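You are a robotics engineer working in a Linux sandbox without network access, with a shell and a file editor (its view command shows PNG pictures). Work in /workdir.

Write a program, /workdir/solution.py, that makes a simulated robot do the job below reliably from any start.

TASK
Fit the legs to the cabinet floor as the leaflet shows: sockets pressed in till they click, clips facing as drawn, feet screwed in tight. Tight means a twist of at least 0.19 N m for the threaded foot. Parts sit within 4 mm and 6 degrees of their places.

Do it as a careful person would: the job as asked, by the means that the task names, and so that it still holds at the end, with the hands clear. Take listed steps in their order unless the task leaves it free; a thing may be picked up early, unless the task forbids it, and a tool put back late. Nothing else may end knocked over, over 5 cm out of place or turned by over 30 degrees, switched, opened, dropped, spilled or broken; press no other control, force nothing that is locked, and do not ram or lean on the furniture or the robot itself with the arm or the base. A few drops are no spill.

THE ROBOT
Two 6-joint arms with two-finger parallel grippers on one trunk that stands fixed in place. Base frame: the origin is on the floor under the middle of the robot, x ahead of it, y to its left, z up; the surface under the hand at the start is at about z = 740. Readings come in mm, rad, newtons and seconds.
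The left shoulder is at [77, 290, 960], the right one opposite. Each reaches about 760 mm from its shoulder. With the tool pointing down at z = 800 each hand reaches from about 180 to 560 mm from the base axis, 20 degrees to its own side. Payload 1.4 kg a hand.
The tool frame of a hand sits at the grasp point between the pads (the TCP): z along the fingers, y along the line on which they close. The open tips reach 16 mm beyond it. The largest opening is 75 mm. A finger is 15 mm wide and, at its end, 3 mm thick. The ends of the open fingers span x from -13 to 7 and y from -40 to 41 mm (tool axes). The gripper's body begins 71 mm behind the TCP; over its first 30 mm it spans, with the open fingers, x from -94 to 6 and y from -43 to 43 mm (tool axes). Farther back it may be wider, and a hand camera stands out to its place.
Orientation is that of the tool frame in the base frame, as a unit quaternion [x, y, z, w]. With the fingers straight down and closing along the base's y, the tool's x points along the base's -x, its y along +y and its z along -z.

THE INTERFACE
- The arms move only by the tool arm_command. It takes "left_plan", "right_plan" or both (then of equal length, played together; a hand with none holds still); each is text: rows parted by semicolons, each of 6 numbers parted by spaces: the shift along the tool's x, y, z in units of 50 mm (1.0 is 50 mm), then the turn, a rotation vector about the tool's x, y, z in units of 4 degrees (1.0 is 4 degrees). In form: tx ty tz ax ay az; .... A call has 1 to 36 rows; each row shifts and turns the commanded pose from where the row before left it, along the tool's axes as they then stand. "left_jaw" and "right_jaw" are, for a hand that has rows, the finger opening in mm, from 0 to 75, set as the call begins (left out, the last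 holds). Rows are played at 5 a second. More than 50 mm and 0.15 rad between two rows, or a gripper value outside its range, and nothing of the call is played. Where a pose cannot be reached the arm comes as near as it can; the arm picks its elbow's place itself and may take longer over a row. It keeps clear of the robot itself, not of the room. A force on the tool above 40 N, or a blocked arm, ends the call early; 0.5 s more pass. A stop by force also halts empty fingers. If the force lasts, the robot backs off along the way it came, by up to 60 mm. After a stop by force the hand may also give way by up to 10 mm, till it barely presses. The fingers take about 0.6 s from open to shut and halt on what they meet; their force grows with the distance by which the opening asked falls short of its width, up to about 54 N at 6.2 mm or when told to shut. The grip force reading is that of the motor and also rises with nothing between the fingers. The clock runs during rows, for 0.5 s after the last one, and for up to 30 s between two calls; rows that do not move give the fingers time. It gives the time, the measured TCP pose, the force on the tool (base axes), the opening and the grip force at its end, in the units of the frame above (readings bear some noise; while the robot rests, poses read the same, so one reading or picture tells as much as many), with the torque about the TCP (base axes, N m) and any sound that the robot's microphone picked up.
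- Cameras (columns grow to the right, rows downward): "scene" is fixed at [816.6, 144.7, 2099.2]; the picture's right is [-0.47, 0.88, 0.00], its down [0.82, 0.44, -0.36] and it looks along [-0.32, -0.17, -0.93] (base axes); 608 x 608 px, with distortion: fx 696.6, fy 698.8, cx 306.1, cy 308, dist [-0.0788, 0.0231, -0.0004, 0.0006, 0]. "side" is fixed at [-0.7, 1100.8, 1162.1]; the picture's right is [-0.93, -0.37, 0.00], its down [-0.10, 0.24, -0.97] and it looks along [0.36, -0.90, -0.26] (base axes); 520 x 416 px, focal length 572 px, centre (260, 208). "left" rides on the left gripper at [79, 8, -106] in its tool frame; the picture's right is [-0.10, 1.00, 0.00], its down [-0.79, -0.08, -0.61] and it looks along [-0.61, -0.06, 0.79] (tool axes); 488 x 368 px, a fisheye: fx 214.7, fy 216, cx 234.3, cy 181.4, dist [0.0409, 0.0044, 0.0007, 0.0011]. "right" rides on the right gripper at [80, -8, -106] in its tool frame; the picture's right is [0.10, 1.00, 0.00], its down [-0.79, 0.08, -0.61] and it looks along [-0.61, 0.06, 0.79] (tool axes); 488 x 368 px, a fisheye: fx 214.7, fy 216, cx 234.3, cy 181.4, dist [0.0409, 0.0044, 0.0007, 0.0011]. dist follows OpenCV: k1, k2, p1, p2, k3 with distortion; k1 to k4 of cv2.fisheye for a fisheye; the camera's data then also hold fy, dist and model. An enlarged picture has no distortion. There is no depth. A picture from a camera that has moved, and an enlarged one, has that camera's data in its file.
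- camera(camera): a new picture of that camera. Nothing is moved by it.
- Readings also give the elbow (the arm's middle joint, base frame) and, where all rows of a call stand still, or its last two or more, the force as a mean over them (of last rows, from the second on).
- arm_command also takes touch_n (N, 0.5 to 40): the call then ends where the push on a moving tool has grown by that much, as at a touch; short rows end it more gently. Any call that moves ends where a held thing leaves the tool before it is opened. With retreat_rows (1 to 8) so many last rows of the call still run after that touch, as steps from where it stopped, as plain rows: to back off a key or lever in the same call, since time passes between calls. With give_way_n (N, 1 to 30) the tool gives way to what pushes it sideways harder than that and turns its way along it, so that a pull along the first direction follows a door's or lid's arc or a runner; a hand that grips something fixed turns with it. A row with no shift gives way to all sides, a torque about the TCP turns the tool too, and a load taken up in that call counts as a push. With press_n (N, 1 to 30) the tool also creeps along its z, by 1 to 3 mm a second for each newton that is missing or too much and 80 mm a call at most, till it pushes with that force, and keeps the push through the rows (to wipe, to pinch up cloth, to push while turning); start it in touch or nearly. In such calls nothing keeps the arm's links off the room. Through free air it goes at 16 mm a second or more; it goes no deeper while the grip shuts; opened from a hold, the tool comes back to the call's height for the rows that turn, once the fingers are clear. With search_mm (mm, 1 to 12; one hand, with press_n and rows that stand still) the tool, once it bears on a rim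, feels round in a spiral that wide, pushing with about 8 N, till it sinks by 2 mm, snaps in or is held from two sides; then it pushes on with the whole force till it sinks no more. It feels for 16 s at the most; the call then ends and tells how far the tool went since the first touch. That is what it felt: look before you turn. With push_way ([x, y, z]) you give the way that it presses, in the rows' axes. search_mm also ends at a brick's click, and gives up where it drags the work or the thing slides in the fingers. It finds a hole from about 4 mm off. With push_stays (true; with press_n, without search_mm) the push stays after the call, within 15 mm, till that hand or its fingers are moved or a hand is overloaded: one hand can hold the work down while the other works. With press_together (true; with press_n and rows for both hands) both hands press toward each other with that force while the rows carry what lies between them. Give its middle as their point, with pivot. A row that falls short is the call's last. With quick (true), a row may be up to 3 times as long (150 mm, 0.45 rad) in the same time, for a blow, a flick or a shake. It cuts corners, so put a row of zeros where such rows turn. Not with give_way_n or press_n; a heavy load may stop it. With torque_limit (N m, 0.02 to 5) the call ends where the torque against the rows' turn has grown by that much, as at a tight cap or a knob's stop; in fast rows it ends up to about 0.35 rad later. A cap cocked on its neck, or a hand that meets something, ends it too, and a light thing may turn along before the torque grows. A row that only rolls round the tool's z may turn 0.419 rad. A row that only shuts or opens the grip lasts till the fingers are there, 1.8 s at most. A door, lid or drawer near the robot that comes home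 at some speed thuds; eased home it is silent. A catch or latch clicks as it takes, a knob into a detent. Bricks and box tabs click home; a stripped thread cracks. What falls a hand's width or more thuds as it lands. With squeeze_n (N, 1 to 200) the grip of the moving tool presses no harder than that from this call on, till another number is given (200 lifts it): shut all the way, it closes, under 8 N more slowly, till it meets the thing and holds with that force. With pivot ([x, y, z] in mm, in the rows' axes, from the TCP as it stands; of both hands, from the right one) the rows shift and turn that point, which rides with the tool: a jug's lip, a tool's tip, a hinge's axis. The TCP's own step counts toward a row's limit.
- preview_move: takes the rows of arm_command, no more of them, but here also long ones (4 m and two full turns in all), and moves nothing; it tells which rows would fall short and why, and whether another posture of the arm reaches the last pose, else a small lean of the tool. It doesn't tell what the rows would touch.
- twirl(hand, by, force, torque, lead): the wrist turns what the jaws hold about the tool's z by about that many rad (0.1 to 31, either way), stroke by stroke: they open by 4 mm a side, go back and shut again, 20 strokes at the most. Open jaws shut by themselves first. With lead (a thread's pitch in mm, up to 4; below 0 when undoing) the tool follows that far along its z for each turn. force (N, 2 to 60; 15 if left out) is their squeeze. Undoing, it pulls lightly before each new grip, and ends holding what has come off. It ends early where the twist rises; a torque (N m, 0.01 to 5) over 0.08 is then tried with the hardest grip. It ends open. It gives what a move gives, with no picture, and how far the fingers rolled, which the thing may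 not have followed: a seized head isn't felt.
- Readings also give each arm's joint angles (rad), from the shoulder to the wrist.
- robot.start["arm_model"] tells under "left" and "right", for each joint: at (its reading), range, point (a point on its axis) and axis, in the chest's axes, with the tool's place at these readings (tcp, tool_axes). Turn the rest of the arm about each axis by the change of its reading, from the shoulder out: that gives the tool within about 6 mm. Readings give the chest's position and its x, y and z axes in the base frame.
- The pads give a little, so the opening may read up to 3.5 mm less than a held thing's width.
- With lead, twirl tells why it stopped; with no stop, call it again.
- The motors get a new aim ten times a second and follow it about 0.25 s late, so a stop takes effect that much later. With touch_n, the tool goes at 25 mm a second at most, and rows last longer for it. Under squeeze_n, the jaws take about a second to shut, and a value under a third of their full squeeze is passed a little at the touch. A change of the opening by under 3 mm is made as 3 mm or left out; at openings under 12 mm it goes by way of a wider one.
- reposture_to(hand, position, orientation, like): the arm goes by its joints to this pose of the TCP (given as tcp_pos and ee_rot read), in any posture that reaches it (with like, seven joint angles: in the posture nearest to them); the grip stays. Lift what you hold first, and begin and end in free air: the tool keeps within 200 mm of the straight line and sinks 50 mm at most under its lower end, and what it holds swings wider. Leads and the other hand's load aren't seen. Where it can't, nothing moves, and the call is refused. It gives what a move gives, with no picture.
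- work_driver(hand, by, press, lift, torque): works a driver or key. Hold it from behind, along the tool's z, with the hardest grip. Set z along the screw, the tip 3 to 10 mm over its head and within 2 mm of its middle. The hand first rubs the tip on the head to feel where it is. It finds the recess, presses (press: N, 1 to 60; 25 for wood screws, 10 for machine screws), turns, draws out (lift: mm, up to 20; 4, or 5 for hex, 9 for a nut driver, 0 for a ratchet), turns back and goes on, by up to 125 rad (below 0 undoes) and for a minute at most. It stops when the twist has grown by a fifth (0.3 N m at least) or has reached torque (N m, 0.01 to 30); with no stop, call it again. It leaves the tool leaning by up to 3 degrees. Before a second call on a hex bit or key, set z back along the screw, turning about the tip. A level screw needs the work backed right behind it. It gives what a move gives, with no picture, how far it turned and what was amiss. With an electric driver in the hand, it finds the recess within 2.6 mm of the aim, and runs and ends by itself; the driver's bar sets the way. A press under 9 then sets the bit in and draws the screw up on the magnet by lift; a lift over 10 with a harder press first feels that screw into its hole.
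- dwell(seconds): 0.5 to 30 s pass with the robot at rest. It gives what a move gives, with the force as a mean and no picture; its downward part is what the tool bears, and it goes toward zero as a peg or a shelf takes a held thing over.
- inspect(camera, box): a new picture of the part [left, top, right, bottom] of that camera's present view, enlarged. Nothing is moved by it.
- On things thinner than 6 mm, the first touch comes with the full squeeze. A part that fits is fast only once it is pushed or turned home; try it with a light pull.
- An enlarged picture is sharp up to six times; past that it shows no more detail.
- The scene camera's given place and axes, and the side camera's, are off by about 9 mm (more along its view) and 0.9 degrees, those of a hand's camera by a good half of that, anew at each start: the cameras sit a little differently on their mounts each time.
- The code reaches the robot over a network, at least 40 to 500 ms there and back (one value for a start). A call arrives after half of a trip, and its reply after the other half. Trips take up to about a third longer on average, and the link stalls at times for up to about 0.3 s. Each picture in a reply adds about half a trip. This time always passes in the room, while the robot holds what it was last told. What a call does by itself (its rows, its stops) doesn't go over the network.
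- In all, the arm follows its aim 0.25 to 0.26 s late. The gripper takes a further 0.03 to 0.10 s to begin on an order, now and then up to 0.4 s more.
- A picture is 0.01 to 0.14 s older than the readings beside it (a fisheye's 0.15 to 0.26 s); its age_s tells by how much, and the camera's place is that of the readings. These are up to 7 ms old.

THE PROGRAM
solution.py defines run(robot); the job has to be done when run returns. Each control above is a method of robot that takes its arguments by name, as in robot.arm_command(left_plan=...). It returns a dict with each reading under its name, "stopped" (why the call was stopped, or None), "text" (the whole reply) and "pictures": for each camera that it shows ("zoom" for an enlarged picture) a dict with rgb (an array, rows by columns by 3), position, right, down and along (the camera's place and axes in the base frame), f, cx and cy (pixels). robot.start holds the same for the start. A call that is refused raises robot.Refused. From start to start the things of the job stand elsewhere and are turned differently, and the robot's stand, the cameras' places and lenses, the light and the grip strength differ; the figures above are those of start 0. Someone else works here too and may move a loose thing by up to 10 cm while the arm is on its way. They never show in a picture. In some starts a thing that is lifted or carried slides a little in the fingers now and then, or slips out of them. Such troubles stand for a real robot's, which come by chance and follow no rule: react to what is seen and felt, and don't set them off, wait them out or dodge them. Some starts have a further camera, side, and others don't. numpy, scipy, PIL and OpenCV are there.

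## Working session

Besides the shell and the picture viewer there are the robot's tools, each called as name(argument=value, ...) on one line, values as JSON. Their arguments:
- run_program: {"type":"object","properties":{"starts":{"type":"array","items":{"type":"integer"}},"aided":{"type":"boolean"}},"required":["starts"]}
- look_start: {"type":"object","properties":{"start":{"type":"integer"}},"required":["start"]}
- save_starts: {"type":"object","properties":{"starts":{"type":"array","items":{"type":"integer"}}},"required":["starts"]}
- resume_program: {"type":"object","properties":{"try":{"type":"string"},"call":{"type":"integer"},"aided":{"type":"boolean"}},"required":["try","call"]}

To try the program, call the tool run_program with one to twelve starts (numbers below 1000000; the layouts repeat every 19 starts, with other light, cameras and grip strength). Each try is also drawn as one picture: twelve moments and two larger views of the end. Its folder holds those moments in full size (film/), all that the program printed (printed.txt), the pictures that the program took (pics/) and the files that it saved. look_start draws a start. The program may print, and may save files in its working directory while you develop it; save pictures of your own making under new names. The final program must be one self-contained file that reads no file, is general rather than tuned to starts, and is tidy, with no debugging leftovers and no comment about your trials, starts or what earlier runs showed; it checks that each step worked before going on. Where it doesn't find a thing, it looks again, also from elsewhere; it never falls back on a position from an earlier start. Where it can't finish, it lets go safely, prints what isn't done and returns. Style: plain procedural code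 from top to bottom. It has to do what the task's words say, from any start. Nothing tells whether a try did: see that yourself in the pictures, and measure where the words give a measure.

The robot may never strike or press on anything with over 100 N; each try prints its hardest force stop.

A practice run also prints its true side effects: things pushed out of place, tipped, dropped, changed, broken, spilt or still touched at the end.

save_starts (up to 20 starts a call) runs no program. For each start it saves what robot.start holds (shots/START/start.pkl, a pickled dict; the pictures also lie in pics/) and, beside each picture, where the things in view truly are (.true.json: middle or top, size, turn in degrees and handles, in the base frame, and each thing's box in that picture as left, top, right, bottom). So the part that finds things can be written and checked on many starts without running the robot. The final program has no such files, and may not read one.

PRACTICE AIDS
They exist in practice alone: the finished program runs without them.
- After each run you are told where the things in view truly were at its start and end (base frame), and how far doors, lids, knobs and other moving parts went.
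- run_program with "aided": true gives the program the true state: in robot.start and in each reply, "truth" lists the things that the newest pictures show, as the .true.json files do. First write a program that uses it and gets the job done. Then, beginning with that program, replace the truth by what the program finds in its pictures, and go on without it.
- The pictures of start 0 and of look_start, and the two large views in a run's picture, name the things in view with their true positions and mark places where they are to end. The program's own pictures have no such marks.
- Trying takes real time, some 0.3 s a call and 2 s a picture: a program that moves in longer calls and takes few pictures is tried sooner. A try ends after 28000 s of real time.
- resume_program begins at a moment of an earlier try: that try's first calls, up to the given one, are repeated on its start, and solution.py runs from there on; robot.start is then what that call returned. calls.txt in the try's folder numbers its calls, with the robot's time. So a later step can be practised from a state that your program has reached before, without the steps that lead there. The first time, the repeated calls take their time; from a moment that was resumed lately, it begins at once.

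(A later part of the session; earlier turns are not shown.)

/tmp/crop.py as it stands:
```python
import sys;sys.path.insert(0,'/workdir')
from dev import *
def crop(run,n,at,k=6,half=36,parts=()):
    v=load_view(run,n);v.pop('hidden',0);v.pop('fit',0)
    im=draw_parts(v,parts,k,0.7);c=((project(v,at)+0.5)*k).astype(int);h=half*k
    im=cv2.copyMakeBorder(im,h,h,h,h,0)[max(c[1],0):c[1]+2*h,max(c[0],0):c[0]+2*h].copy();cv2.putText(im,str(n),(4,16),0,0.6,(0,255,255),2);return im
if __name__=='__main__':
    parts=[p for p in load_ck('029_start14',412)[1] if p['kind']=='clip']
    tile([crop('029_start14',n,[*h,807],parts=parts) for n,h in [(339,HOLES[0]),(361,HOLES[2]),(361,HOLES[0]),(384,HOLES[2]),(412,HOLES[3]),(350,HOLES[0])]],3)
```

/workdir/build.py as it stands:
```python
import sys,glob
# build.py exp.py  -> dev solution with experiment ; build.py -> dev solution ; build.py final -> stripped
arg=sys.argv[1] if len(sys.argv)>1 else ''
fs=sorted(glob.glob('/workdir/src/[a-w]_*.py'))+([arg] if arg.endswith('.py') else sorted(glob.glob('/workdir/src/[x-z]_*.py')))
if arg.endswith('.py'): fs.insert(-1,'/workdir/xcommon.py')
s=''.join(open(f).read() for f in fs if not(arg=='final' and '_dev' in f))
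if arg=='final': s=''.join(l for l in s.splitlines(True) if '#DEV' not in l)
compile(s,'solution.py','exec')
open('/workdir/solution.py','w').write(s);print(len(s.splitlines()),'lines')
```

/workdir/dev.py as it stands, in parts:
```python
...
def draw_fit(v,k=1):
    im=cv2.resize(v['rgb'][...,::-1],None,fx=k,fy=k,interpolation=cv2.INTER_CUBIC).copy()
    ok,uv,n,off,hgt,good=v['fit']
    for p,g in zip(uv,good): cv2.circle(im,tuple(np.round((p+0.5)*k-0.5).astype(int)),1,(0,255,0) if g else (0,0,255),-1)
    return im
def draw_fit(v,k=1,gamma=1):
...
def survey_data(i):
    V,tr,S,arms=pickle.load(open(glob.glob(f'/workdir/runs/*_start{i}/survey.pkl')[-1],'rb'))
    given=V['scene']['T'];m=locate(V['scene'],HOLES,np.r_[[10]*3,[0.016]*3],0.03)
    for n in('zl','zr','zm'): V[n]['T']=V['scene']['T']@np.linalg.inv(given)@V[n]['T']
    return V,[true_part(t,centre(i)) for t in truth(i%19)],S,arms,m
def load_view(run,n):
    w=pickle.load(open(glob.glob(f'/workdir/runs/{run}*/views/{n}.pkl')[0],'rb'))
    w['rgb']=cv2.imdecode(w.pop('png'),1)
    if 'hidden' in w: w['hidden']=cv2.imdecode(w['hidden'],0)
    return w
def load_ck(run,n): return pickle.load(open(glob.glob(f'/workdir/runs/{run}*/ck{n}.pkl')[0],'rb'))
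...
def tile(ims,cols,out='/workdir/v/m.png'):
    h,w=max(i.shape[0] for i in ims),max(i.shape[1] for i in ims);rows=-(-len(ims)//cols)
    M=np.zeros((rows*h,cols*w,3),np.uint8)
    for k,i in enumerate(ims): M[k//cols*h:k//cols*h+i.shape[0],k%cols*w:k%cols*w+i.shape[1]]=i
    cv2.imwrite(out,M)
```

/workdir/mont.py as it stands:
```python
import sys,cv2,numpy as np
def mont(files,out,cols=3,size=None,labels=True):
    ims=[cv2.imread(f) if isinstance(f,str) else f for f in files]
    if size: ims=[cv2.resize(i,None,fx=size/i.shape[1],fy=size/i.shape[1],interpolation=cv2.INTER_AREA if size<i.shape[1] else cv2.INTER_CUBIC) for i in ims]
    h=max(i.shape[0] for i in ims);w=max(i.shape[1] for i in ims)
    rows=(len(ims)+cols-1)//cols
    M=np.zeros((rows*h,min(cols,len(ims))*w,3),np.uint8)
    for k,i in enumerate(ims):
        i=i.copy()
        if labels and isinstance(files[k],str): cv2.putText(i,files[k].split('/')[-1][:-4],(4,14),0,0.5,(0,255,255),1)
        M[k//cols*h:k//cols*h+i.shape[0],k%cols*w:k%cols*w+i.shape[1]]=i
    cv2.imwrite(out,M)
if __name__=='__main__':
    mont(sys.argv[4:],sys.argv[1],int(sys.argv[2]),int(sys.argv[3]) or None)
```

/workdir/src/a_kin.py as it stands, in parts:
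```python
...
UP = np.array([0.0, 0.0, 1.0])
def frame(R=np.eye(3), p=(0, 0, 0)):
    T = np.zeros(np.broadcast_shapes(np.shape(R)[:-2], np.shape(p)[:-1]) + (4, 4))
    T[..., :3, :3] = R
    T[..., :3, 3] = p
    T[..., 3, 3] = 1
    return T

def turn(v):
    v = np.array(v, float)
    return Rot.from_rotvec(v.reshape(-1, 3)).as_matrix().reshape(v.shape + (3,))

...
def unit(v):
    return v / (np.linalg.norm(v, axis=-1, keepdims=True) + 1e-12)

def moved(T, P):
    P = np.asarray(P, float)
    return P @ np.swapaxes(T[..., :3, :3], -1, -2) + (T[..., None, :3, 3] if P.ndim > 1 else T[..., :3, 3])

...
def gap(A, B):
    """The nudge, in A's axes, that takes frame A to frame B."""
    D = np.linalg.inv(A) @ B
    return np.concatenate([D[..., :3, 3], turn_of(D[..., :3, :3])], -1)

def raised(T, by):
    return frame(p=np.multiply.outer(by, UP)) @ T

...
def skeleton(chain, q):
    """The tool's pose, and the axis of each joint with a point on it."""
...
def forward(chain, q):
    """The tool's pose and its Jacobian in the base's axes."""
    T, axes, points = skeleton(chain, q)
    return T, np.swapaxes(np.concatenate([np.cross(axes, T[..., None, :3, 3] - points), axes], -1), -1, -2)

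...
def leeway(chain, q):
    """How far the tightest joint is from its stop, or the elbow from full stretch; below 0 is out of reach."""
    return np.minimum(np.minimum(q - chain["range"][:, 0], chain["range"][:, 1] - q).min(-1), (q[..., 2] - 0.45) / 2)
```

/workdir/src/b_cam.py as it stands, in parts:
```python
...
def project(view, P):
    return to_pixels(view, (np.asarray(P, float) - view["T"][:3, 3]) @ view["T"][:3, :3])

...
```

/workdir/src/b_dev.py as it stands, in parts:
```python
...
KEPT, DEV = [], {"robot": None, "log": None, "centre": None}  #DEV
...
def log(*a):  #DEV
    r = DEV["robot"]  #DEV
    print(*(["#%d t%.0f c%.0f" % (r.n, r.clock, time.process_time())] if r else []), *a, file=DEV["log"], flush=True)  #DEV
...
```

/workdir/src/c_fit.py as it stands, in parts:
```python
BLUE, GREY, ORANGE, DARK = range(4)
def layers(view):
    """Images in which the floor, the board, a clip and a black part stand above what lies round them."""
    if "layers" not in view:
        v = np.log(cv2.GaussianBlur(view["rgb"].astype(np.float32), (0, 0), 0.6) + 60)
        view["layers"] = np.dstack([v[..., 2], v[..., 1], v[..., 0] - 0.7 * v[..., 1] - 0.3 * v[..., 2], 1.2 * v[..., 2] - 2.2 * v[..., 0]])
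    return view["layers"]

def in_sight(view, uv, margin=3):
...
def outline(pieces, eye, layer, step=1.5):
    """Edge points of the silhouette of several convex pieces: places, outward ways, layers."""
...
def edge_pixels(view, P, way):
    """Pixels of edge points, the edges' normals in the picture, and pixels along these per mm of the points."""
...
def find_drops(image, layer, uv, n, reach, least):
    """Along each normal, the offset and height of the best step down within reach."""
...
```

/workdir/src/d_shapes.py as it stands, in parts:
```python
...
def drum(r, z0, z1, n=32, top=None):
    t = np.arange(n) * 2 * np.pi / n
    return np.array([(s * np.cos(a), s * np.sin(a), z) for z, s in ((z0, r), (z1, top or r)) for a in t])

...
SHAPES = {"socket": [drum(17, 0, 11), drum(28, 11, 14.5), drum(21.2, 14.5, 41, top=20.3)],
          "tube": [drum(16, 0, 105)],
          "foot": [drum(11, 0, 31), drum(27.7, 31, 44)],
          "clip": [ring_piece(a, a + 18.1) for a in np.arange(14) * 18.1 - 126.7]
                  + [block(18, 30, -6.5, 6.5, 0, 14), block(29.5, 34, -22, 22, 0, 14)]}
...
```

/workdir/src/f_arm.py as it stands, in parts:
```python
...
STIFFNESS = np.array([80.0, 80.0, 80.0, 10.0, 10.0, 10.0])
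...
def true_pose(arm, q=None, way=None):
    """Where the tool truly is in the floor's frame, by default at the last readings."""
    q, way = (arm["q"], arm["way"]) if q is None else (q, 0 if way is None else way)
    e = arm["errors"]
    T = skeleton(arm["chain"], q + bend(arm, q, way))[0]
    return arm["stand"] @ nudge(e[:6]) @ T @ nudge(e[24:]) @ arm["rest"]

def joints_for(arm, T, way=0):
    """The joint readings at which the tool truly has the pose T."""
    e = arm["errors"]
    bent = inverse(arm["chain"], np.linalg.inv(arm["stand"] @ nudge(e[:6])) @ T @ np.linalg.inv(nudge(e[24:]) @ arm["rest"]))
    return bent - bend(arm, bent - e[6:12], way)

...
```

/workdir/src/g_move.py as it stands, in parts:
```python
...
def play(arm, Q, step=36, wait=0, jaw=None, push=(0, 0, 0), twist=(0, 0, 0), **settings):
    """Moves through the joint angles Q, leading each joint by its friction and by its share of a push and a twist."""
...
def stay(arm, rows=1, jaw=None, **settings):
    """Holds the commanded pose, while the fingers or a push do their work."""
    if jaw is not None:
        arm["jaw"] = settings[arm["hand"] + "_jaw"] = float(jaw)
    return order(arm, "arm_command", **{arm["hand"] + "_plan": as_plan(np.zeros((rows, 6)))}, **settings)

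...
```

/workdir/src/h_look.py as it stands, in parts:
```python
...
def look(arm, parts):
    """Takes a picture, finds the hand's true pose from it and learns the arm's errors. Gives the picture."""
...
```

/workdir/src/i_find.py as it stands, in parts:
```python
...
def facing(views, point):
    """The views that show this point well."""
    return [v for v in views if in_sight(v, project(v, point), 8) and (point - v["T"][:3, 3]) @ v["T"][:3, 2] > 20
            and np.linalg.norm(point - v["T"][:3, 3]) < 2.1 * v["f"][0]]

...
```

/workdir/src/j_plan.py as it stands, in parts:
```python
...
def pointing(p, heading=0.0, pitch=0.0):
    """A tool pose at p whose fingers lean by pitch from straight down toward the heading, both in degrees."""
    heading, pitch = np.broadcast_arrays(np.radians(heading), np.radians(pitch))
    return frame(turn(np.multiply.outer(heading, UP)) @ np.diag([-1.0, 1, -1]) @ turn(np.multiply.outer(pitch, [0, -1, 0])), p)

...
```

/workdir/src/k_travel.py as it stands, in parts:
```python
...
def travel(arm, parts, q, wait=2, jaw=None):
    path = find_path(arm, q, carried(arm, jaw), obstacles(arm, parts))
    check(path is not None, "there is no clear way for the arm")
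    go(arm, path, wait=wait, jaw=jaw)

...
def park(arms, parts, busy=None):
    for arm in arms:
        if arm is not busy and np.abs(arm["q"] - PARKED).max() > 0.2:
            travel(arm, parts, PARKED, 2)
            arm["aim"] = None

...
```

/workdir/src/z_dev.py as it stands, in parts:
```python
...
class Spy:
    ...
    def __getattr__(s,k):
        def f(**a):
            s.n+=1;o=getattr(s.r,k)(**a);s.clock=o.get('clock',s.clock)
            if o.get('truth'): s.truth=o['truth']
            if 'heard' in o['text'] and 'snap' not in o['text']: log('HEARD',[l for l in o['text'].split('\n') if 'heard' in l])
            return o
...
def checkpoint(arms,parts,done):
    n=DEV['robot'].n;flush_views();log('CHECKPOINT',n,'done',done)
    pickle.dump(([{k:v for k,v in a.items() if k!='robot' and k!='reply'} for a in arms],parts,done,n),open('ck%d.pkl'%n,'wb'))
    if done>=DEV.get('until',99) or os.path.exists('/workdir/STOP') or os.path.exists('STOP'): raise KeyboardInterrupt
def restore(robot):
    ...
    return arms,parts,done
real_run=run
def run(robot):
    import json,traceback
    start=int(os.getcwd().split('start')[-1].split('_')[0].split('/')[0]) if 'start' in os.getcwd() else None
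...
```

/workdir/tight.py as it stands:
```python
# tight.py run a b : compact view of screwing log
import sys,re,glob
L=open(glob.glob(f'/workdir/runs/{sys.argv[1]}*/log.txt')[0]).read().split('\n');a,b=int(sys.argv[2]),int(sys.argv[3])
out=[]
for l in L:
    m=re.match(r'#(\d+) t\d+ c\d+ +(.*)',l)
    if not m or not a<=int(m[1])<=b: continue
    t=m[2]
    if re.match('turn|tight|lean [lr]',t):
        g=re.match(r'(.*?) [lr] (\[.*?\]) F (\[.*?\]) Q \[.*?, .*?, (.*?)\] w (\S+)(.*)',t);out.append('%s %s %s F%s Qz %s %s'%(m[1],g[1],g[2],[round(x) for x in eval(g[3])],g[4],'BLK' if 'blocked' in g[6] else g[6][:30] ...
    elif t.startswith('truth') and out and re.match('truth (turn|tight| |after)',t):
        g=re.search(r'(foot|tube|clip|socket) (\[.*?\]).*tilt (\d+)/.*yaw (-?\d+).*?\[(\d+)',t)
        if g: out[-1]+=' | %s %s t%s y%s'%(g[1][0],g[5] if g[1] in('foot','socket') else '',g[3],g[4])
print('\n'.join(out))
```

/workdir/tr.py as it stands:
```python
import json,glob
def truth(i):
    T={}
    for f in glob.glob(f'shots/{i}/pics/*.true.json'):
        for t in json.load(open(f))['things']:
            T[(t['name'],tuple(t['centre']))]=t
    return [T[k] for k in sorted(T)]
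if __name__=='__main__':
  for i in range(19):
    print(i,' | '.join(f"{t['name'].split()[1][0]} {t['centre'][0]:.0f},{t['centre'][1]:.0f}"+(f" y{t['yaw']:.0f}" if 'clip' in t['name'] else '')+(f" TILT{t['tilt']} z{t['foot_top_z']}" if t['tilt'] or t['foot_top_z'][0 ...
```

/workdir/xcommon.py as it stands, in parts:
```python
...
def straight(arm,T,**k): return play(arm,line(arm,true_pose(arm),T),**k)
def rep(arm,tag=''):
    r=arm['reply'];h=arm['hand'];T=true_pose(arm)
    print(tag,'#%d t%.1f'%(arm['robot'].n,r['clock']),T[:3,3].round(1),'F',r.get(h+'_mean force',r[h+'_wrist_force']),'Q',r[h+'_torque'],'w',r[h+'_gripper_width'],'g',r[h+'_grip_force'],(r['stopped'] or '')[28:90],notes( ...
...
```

View /workdir/v/m.png

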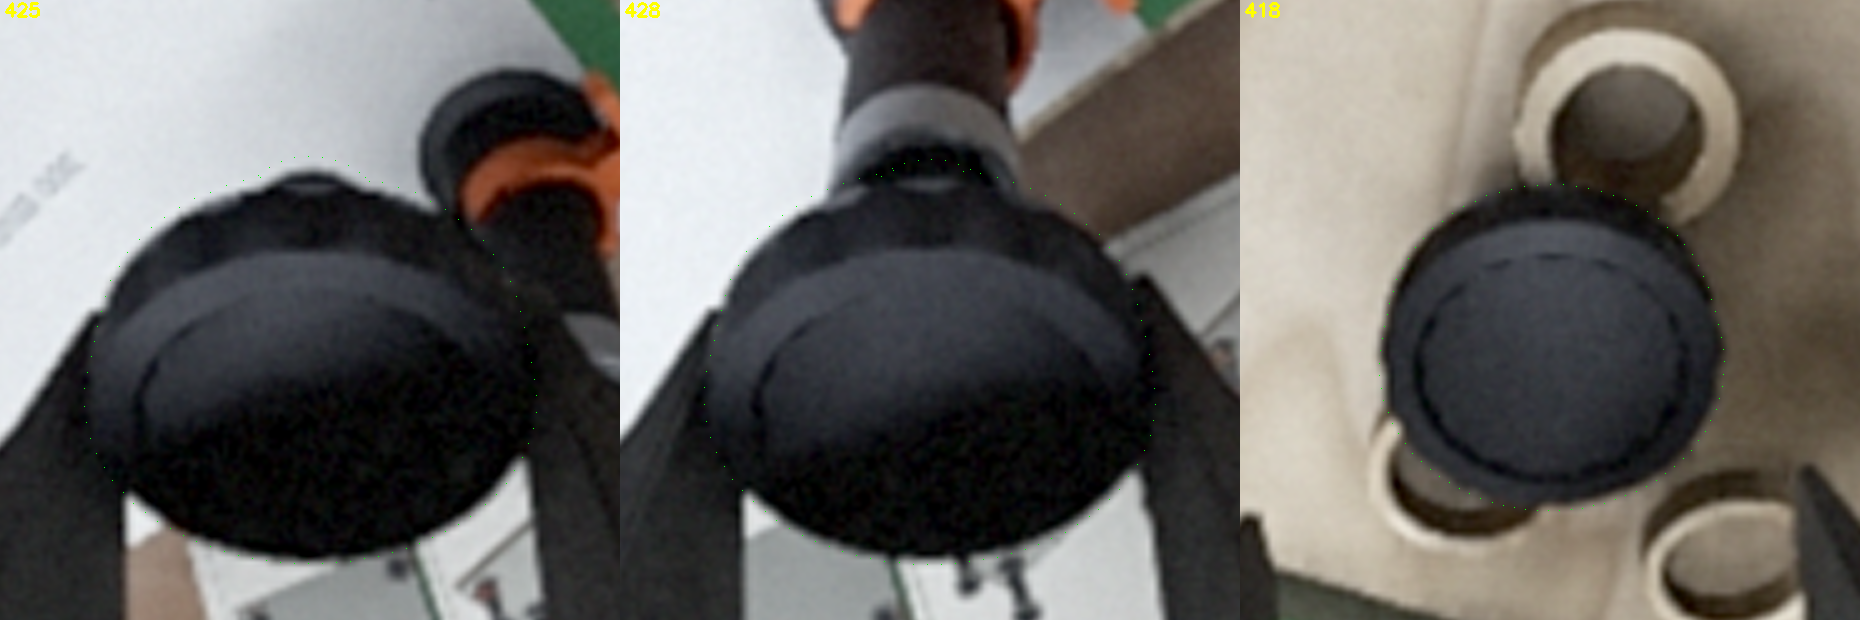

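```bash
cd /workdir && cat > /tmp/c3.py <<'E'
import sys;sys.path.insert(0,'/workdir')
from dev import *
ims=[]
for i in (99,103,98,107):
    V,tp,S,arms,m=survey_data(i)
    p=next(p for p in tp if p['kind']=='foot' and p['tilt']>2)
    vs=sorted((v for k,v in V.items() if k[0] in 'lr' and facing([v],p['centre'])),key=lambda v:np.linalg.norm(v['T'][:3,3]-p['centre']))[:3]
    for v in vs:
        c=project(v,p['centre']).astype(int);h=36
        im=cv2.copyMakeBorder(v['rgb'][...,::-1],h,h,h,h,0)[c[1]:c[1]+2*h,c[0]:c[0]+2*h]
        ims.append(cv2.resize((255*(im/255.)**0.55).astype(np.uint8),None,fx=4.5,fy=4.5,interpolation=cv2.INTER_CUBIC))
tile(ims,6)
E
python3 /tmp/c3.py
```

```text
(no output)
```

View /workdir/v/m.png

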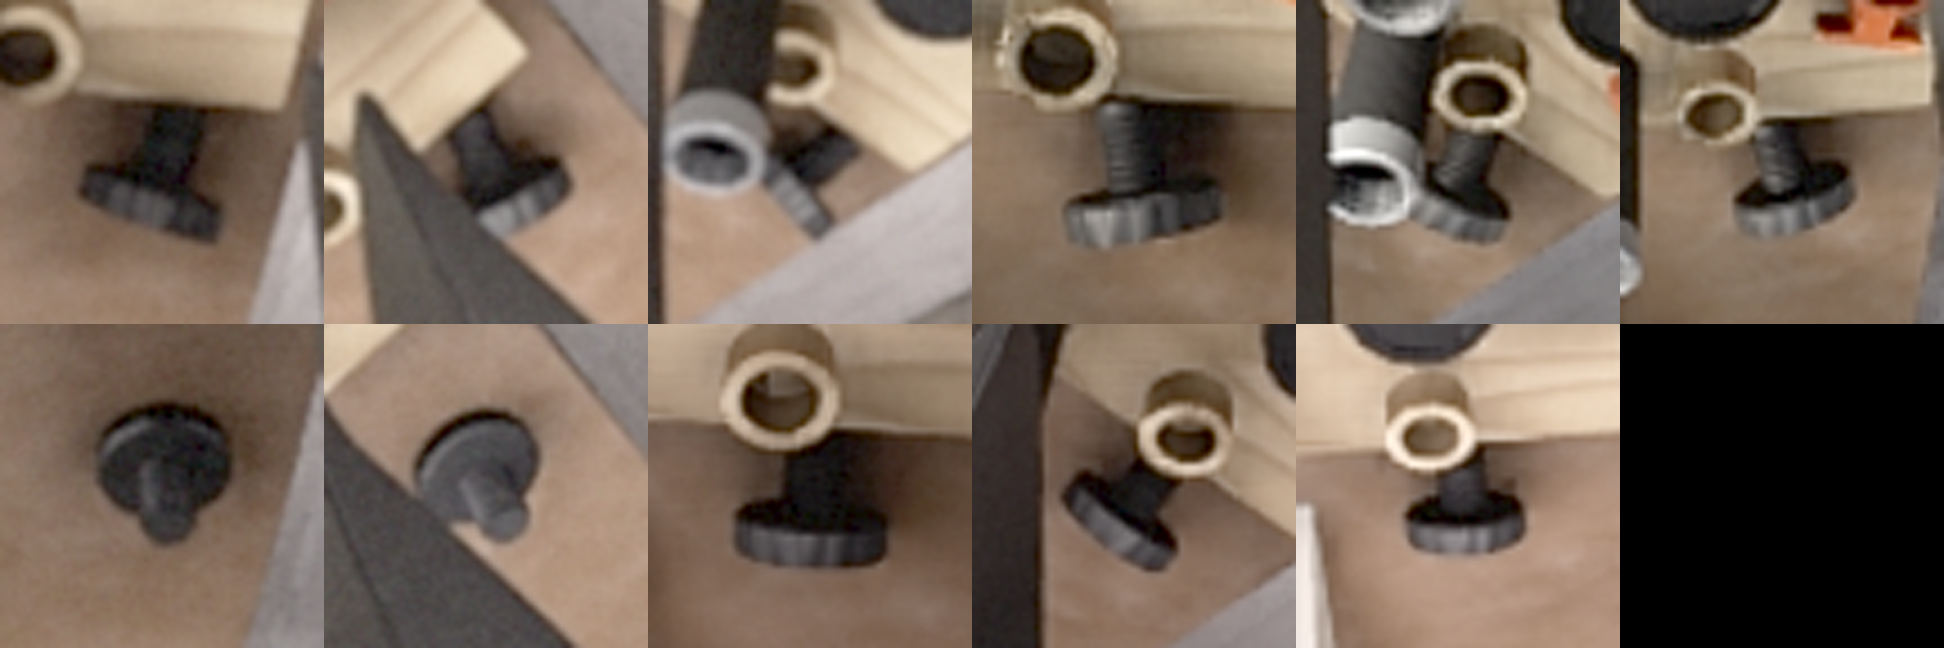

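```bash
cd /workdir && cat > /tmp/t.py <<'E'
import sys,re;sys.path.insert(0,'/workdir')
import dev
from dev import *
L=open('runs/029_start14/log.txt').read().split('\n');cases=[]
for l in L:
    m=re.match(r'#(\d+) .*truth (held|refit) foot \[(.*?)\] .*tilt (\d+)',l)
    if m: cases.append((int(m[1]),m[2],np.array(m[3].split(),float),int(m[4])))
print(len(cases))
rows={}
for n,tag,c,tilt in cases:
    if n>1400: break
    v=load_view('029_start14',n);shift=np.array([0 if n<750 else 1.5 if n<1100 else 2,0,0]);T=frame(p=c-shift-[0,0,22])
    P,way,l=outline(SHAPES['foot'],moved(np.linalg.inv(T),v['T'][:3,3]),DARK,1);uv,nn,G=edge_pixels(v,moved(T,P),way)
    off,h=find_drops(layers(v),l,uv,nn,5,0.06);mm=off/np.sum(G*way,1);ok=in_sight(v,uv)&(h>0.25)
    r=[np.median(mm[ok&s]) if (ok&s).sum()>4 else np.nan for s in (P[:,2]==31,P[:,2]==44,P[:,2]<1)]
    rows.setdefault((tag,n<812 or 1123<n<1252),[]).append(r)
for k,r in rows.items(): print(k,len(r),np.nanmean(r,0),np.nanstd(r,0))
E
python3 /tmp/t.py 2>&1 | grep -v -i warn
```

```text
  for k,r in rows.items(): print(k,len(r),np.nanmean(r,0),np.nanstd(r,0))
  var = nanvar(a, axis=axis, dtype=dtype, out=out, ddof=ddof,
184
('refit', True) 16 [-0.2  -0.09   nan] [0.65 0.46  nan]
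('held', True) 24 [-1.03 -0.14 -1.47] [0.41 0.33 0.35]
('refit', False) 19 [-0.7   0.14   nan] [0.49 0.42  nan]
('held', False) 29 [-1.44  0.1  -1.89] [0.36 0.32 0.44]
```

```bash
cd /workdir && cat xcommon.py | head -40; python3 - <<'E'
def sub(f,a,b,n=1):
    s=open('src/'+f).read();assert s.count(a)>=1,(f,a);open('src/'+f,'w').write(s.replace(a,b,n))
sub('d_shapes.py','''"foot": [drum(11, 0, 31), drum(27.7, 31, 44)],''','''"foot": [np.vstack([drum(9, 0, 0)[:32], drum(11, 2, 33)]), drum(27.7, 33, 44)],''')
sub('z_dev.py','''    if done>=DEV.get('until',99) or''','''    if done>=DEV.get('until',99) or DEV['robot'].clock>DEV.get('tmax',2500) or''')
sub('z_dev.py','''            s.n+=1;o=''','''            if s.clock>DEV.get('tmax',2500)+200: raise KeyboardInterrupt
            s.n+=1;o=''')
sub('z_dev.py','''real_run=run
''','''real_run=run
if os.path.exists('/workdir/exp.py'): exec(open('/workdir/exp.py').read())
''')
E
cat > exp.py <<'E'
def work(arms,parts,done):
    arm=arms[0];park(arms,parts,arm)
    for x,y,pitch in ((95,60,25),(-20,60,0)):
        T=pointing([x,y,784],-30,pitch)
        travel(arm,parts,joints_for(arm,raised(T,60)),2,0);look(arm,parts)
        straight(arm,T,step=8,wait=2);rep(arm,'touch')
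        q=joints_for(arm,T)
        def lead(): return gap(*skeleton(arm['chain'],np.array([arm['goal'],last[0]]))[0])
        for push in (16,20,24,28,34):
            last=[q+np.r_[0,0,-push/1000,0,0,0]@forward(arm['chain'],q)[1]/STIFFNESS]
            r=play(arm,[q],wait=10,push=-push*UP);rep(arm,'push %d lead %.0f mm %.2f rad dq %s'%(push,np.linalg.norm(lead()[:3]),np.linalg.norm(lead()[3:]),last[0]-q))
            play(arm,[q],wait=1)
            if r['stopped']: break
        way=lambda: unit(gap(*skeleton(arm['chain'],joints_for(arm,raised(T,np.array([0,-5]))))[0])[:3]).tolist()
        play(arm,[q],push=-16*UP);rep(arm,'pre')
        for k in range(3):
            stay(arm,8,press_n=30,push_way=way());rep(arm,'press')
        arm['aim']=None;play(arm,[q],wait=1);rep(arm,'eased')
        play(arm,[q,*joints_for(arm,pointing([x,y,784],np.linspace(-30,-70,9),pitch))],step=20,push=-34*UP);rep(arm,'turning')
        play(arm,[arm['goal']],wait=1)
        straight(arm,raised(true_pose(arm),60))
E
echo '{"until":16,"resume":"/workdir/runs/026_start13/ck536.pkl","start":13}' > dev.json; python3 build.py
```

```text
import os
OFF={0:(100,0),1:(0,0),2:(50,-50),3:(0,0),4:(50,150),5:(50,-50),6:(100,0),7:(150,50),8:(0,0),9:(100,50),10:(50,0),11:(100,150),12:(150,50),13:(150,0),14:(0,0),15:(0,50),16:(150,150),17:(50,50),18:(0,100)}
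def centre(i): return np.array([335+OFF[i%19][0],-105+OFF[i%19][1],0.])
def dn(p,yaw=0,pitch=0): return frame(turn([0,0,np.radians(yaw)])@np.diag([-1.,1,-1])@turn([0,-np.radians(pitch),0]),p)
class Spy:
    def __init__(s,r): s.r=r;s.start=r.start;s.n=0;s.truth=r.start.get('truth');s.Refused=r.Refused
    def __getattr__(s,k):
        def f(**a):
            s.n+=1;o=getattr(s.r,k)(**a)
            if o.get('truth'): s.truth=o['truth']
            return o
        return f
def near(rb,c,kind,p,fresh=True):
    if fresh: rb.camera(camera='scene')
    ts=[t for t in rb.truth if kind in t['name']]
    t=min(ts,key=lambda t:np.linalg.norm(np.array(t['centre'])-c-p))
    return np.array(t['centre'])-c,t['tilt'],t['yaw'],t['foot_top_z']
def go(arm,T,**k):
    q=joints_for(arm,T)
    assert leeway(arm['chain'],q)>0,('reach',q,T[:3,3])
    return play(arm,[q],**k)
def straight(arm,T,**k): return play(arm,line(arm,true_pose(arm),T),**k)
def rep(arm,tag=''):
    r=arm['reply'];h=arm['hand'];T=true_pose(arm)
    print(tag,'#%d t%.1f'%(arm['robot'].n,r['clock']),T[:3,3].round(1),'F',r.get(h+'_mean force',r[h+'_wrist_force']),'Q',r[h+'_torque'],'w',r[h+'_gripper_width'],'g',r[h+'_grip_force'],(r['stopped'] or '')[28:90],notes(r))
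def save(name,arms,**more):
    pickle.dump(({h:{k:v for k,v in a.items() if k not in('robot','reply')} for h,a in arms.items()},more),open(name+'.pkl','wb'))
def load(path,rb):
    arms,more=pickle.load(open(path,'rb'))
    for a in arms.values(): a['robot']=rb
    return arms,more
def dump():
    pickle.dump([{k:v for k,v in w.items() if k not in('layers',)} for w in KEPT],open('kept.pkl','wb'))
def begin(rb,hands=('left','right')):
    arms={h:make_arm(rb,h,np.eye(4)) for h in('left','right')}
    for a in arms.values(): go(a,dn([170,a['side']*520,980],50*a['side']),jaw=75)
    S=find_floor(view_of(rb.camera(camera='scene')['pictures']['scene']))
    for h,a in arms.items():
        a['stand']=S
1547 lines
```

resume_program(try="026_start13", call=536, aided=false)

```text
start 13: the program ran to its end; ended at 1215 s after 6 calls; force stops 0; side effects: none; picture: runs/030_start13/film.png
truly, at the start (base frame, mm): leg tube middle [528.0, 157.0, 804.0], turned -90.0 degrees; leg tube middle [537.0, -416.0, 804.0], turned -24.0 degrees; leg tube middle [594.0, 157.0, 804.0], turned -90.0 degrees; leg tube middle [594.0, -367.0, 804.0], turned -90.0 degrees; kickboard clip middle [355.0, 272.0, 759.0], turned 99.0 degrees; kickboard clip middle [352.0, -465.0, 759.0], turned -92.0 degrees; kickboard clip middle [426.0, 310.0, 759.0], turned -141.0 degrees; kickboard clip middle [435.0, -466.0, 759.0], turned -84.0 degrees; leg socket middle [354.0, 180.0, 772.0], turned -1.0 degrees; threaded foot middle [590.0, 312.0, 774.0], turned 173.0 degrees; leg socket middle [365.0, -377.0, 772.0], turned -90.0 degrees; threaded foot middle [524.0, -483.0, 774.0], turned 1.0 degrees; leg socket middle [454.0, 185.0, 772.0], turned -171.0 degrees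; threaded foot middle [605.0, 240.0, 774.0], turned -90.0 degrees; leg socket middle [450.0, -377.0, 772.0], turned -90.0 degrees; threaded foot middle [605.0, -450.0, 774.0], turned -90.0 degrees
truly, at the end (base frame, mm): leg tube middle [571.0, 54.0, 826.0], turned -103.0 degrees; leg tube middle [570.0, -266.0, 827.0], turned -7.0 degrees; leg tube middle [401.0, 55.0, 826.0], turned -115.0 degrees; leg tube middle [400.0, -266.0, 826.0], turned 56.0 degrees; kickboard clip middle [355.0, 272.0, 759.0], turned 99.0 degrees; kickboard clip middle [352.0, -465.0, 759.0], turned -92.0 degrees; kickboard clip middle [426.0, 310.0, 759.0], turned -141.0 degrees; kickboard clip middle [435.0, -467.0, 759.0], turned -84.0 degrees; leg socket middle [401.0, 55.0, 779.0], turned -17.0 degrees; threaded foot middle [590.0, 312.0, 774.0], turned 173.0 degrees; leg socket middle [570.0, -266.0, 780.0], turned 32.0 degrees; threaded foot middle [524.0, -483.0, 774.0], turned 1.0 degrees; leg socket middle [571.0, 54.0, 779.0], turned 175.0 degrees; threaded foot middle [605.0, 240.0, 774.0], turned -90.0 degrees; leg socket middle [400.0, -265.0, 779.0], turned -61.0 degrees; threaded foot middle [605.0, -450.0, 774.0], turned -90.0 degrees
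al_run(DEV['robot'])
         ~~~~^^^^^^^^^^^^^^^^^^^^^^^^
  File "<string>", line 6, in work
  File "solution.py", line 1059, in straight
    check(leeway(arm["chain"], Q).min() > -0.02, "a pose is out of reach")
    ~~~~~^^^^^^^^^^^^^^^^^^^^^^^^^^^^^^^^^^^^^^^^^^^^^^^^^^^^^^^^^^^^^^^^^
  File "solution.py", line 1045, in check
    raise RuntimeError(trouble)
RuntimeError: a pose is out of reach
```

```bash
cd /workdir; sed -i 's/(95,60,25)/(85,80,33)/' exp.py && python3 - <<'E'
from dev import *
arms,parts,done,n=load_ck('026_start13',536)
for p in (25,33,40): print(leeway(arms[0]['chain'],joints_for(arms[0],raised(pointing([85,80,784],-30,p),np.array([0,60])))))
E
```

```text
[-0.11 -0.11]
[0.22 0.15]
[0.36 0.32]
```

```bash
cd /workdir && sed -i 's/(85,80,33)/(35,70,25)/' exp.py && python3 - <<'E'
from dev import *
arms,parts,done,n=load_ck('026_start13',536)
for a in ([35,70,784],25),([-20,60,784],0),([-60,50,784],0),([-60,50,784],10): print(leeway(arms[0]['chain'],joints_for(arms[0],raised(pointing(a[0],np.array([[-30],[-70]]),a[1]),np.array([0,60])))))
E
sed -i 's/(-20,60,0)/(-70,50,10)/' exp.py
```

```text
[[0.23 0.15]
 [0.17 0.07]]
[[-0.11 -0.11]
 [-0.11 -0.11]]
[[-0.11 -0.11]
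 [-0.11 -0.11]]
[[0.19 0.1 ]
 [0.2  0.11]]
```

resume_program(try="026_start13", call=536, aided=false)

```text
start 13: the program ran to its end; ended at 1294 s after 45 calls; force stops 1, the hardest at 40 N; side effects: none; picture: runs/031_start13/film.png
truly, at the start (base frame, mm): leg tube middle [528.0, 157.0, 804.0], turned -90.0 degrees; leg tube middle [537.0, -416.0, 804.0], turned -24.0 degrees; leg tube middle [594.0, 157.0, 804.0], turned -90.0 degrees; leg tube middle [594.0, -367.0, 804.0], turned -90.0 degrees; kickboard clip middle [355.0, 272.0, 759.0], turned 99.0 degrees; kickboard clip middle [352.0, -465.0, 759.0], turned -92.0 degrees; kickboard clip middle [426.0, 310.0, 759.0], turned -141.0 degrees; kickboard clip middle [435.0, -466.0, 759.0], turned -84.0 degrees; leg socket middle [354.0, 180.0, 772.0], turned -1.0 degrees; threaded foot middle [590.0, 312.0, 774.0], turned 173.0 degrees; leg socket middle [365.0, -377.0, 772.0], turned -90.0 degrees; threaded foot middle [524.0, -483.0, 774.0], turned 1.0 degrees; leg socket middle [454.0, 185.0, 772.0], turned -171.0 degrees; threaded foot middle [605.0, 240.0, 774.0], turned -90.0 degrees; leg socket middle [450.0, -377.0, 772.0], turned -90.0 degrees; threaded foot middle [605.0, -450.0, 774.0], turned -90.0 degrees
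truly, at the end (base frame, mm): leg tube middle [571.0, 54.0, 826.0], turned -103.0 degrees; leg tube middle [570.0, -266.0, 826.0], turned -7.0 degrees; leg tube middle [384.0, 71.0, 832.0], turned -114.0 degrees; leg tube middle [400.0, -266.0, 826.0], turned 56.0 degrees; kickboard clip middle [355.0, 272.0, 759.0], turned 99.0 degrees; kickboard clip middle [352.0, -465.0, 759.0], turned -92.0 degrees; kickboard clip middle [426.0, 310.0, 759.0], turned -141.0 degrees; kickboard clip middle [435.0, -467.0, 759.0], turned -84.0 degrees; leg socket middle [396.0, 59.0, 788.0], turned -14.0 degrees; threaded foot middle [590.0, 312.0, 774.0], turned 173.0 degrees; leg socket middle [570.0, -266.0, 779.0], turned 32.0 degrees; threaded foot middle [524.0, -483.0, 774.0], turned 1.0 degrees; leg socket middle [571.0, 54.0, 779.0], turned 175.0 degrees; threaded foot middle [605.0, 240.0, 774.0], turned -90.0 degrees; leg socket middle [400.0, -265.0, 779.0], turned -61.0 degrees; threaded foot middle [605.0, -450.0, 774.0], turned -90.0 degrees
```

```bash
cd /workdir; grep -v STOP runs/031*/log.txt | sed -E 's/ Q \[[^]]*\]//; s/ c[0-9]+ +/ /' | cut -c1-200; grep STOP runs/031*/log.txt | cut -c1-120
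```

```text
#542 t1215 look 136/143 (1.1 -2.2 0.0 | 0.1 0.1 0.4) (0.7 -1.2 0.1 | 0.1 0.0 0.3)
#543 t1218 touch l [ 29.8  66.8 809.5] F [6.66, -4.97, 15.59] w 0.0  
#544 t1222 push 16 lead 107 mm 0.29 rad dq [ 0.    0.11  0.06  0.12 -0.01  0.  ] l [ 16.2  76.9 800. ] F [5.52, -5.92, 20.55] w 0.0  
#546 t1226 HEARD ['heard: pop']
#546 t1226 push 20 lead 132 mm 0.36 rad dq [ 0.    0.14  0.08  0.14 -0.02  0.  ] l [-16.  108.7 784.9] F [7.07, -6.72, 25.04] w 0.0 ): the force on the tool passed its limit at 40 N (the readings are 
#549 t1230 pre l [ 26.6  75.5 781.1] F [-4.3, 2.6, 18.4] w 0.0  
#550 t1233 press l [ 24.5  76.3 777.6] F [-1.22, 0.6, 24.34] w 0.0  
#551 t1235 press l [ 27.5  75.3 784.9] F [-2.42, 1.48, 28.76] w 0.0 : the arm was blocked (hand on something outside); the commanded pose is now the m 
#552 t1238 press l [ 27.6  74.5 783. ] F [0.75, -0.53, 10.47] w 0.0  
#554 t1240 eased l [ 34.2  71.1 785.8] F [-8.7, 6.7, 1.9] w 0.0  
#555 t1242 turning l [ 33.4  71.1 784.4] F [-1.1, 2.2, 5.9] w 0.0 : the arm was blocked (hand on something outside); the commanded pose is now the m 
#560 t1248 look 233/241 (1.3 1.7 1.4 | -0.2 -0.3 -0.1) (0.5 1.3 0.6 | -0.1 -0.1 -0.1)
#561 t1252 touch l [-73.3  49.8 785.1] F [2.42, -1.79, 5.3] w 0.0  
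#562 t1255 push 16 lead 70 mm 0.16 rad dq [ 0.    0.1   0.05  0.01 -0.    0.  ] l [-74.5  51.2 782. ] F [0.83, -2.2, 12.72] w 0.0  
#564 t1260 push 20 lead 87 mm 0.20 rad dq [ 0.    0.12  0.06  0.02 -0.    0.  ] l [-75.6  52.  781. ] F [-3.23, 2.5, 14.42] w 0.0  
#566 t1265 push 24 lead 104 mm 0.25 rad dq [ 0.    0.15  0.08  0.02 -0.    0.  ] l [-77.2  53.3 780.1] F [0.42, -1.7, 19.9] w 0.0  
#568 t1270 push 28 lead 121 mm 0.29 rad dq [ 0.    0.17  0.09  0.03 -0.    0.  ] l [-78.7  54.6 778. ] F [1.45, -2.58, 23.18] w 0.0  
#570 t1275 push 34 lead 146 mm 0.35 rad dq [ 0.    0.21  0.11  0.03 -0.    0.  ] l [-80.3  55.9 773.7] F [0.45, -1.74, 27.59] w 0.0  
#572 t1278 pre l [-75.7  54.1 782.1] F [1.6, -1.3, 13.4] w 0.0  
#573 t1280 press l [-77.1  54.7 778.7] F [2.03, -3.04, 19.88] w 0.0  
#574 t1283 press l [-77.5  54.9 777.5] F [0.07, -1.01, 27.14] w 0.0  
#575 t1285 press l [-77.5  55.  777.1] F [-0.39, -0.53, 29.69] w 0.0  
#577 t1288 eased l [-73.   53.  785.1] F [-8.7, 8.4, 1.3] w 0.0  
#578 t1290 turning l [-74.6  51.8 783.8] F [0.6, -0.9, 7.4] w 0.0 : the arm was blocked (hand on something outside); the commanded pose is now the m 
#581 t1294 END
#546 t1226 c1 STOP stopped in row 12 (left hand): the force on the tool passed its limit at 40 N (the readings are from 
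#555 t1242 c1 STOP stopped in row 7 (left hand): the arm was blocked (hand on something outside); the commanded pose is 
#578 t1290 c1 STOP stopped in row 6 (left hand): the arm was blocked (hand on something outside); the commanded pose is 
```

```bash
cd /workdir && rm exp.py
grep -E "held|truth hover clip" runs/029_start14/log.txt | awk -F'[# ]' '$2>=339 && $2<=412' | cut -c1-140; cat > /tmp/c2.py <<'E'
import sys;sys.path.insert(0,'/tmp');sys.path.insert(0,'/workdir')
from crop import *
import dev
def dp(v,parts,k,g):
    im=draw_fit(v,k,g)
    for p in parts:
        for x,y in np.round((project(v,outline([moved(p['T'],V) for V in SHAPES[p['kind']]],v['T'][:3,3],0,0.4)[0])+0.5)*k-0.5).astype(int): im[y,x]=(0,255,0)
    return im
import crop as C;C.draw_parts=dp
def P(x,y,z,yaw):
    a=np.radians(yaw-90);return [{'kind':'clip','T':frame(turn(a*UP),[x-11*np.cos(a),y-11*np.sin(a),z-7])}]
tile([crop('029_start14',n,p[:3],6,52,P(*p)) for n,p in [(309,(-82,79,817.5,-133)),(322,(-80,72,777,-121)),(329,(84,173,911.5,-179))]],3)
E
python3 /tmp/c2.py
```

```text
#350 t653 c4   held (0.6 -0.0 0.3 | -0.2 -0.4 -0.8) 97 160 9 sd (0.4 0.1 0.8 | 0.6 0.8 0.4)
#350 t653 c4    truth held clip [-56. 158. 911.] est-truth [ 1.2 -0.6  0.5] tilt 1/0.5 yaw -180.0/-179.3 [904.0, 919.0]
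#353 t657 c4    truth hover clip [-86. 173. 891.] est-truth [ 0.7 -1.1 -0.2] tilt 0/0.2 yaw 180.0/-179.8 [884.0, 898.0]
#374 t702 c5   held (1.9 -0.3 -1.2 | 0.0 -6.6 -2.5) 170 212 1 sd (0.4 0.1 0.7 | 0.5 0.6 0.3)
#374 t702 c5    truth held clip [-97.  73. 922.] est-truth [1.5 0.6 0.2] tilt 2/8.1 yaw -87.0/-87.5 [914.0, 930.0]
#378 t709 c5    truth hover clip [-99. 161. 887.] est-truth [1.7 0.  0.6] tilt 6/0.2 yaw -90.0/-90.0 [878.0, 897.0]
#402 t748 c5   held (2.4 -0.2 -2.3 | 0.2 -6.5 -1.7) 187 225 1 sd (0.4 0.1 0.8 | 0.5 0.5 0.3)
#402 t748 c5    truth held clip [ -97. -100.  937.] est-truth [1.  0.2 1.7] tilt 0/6.8 yaw -87.0/-87.7 [930.0, 945.0]
#405 t752 c5    truth hover clip [ -97. -159.  889.] est-truth [0.6 0.1 1.6] tilt 7/0.2 yaw -90.0/-89.9 [879.0, 899.0]
```

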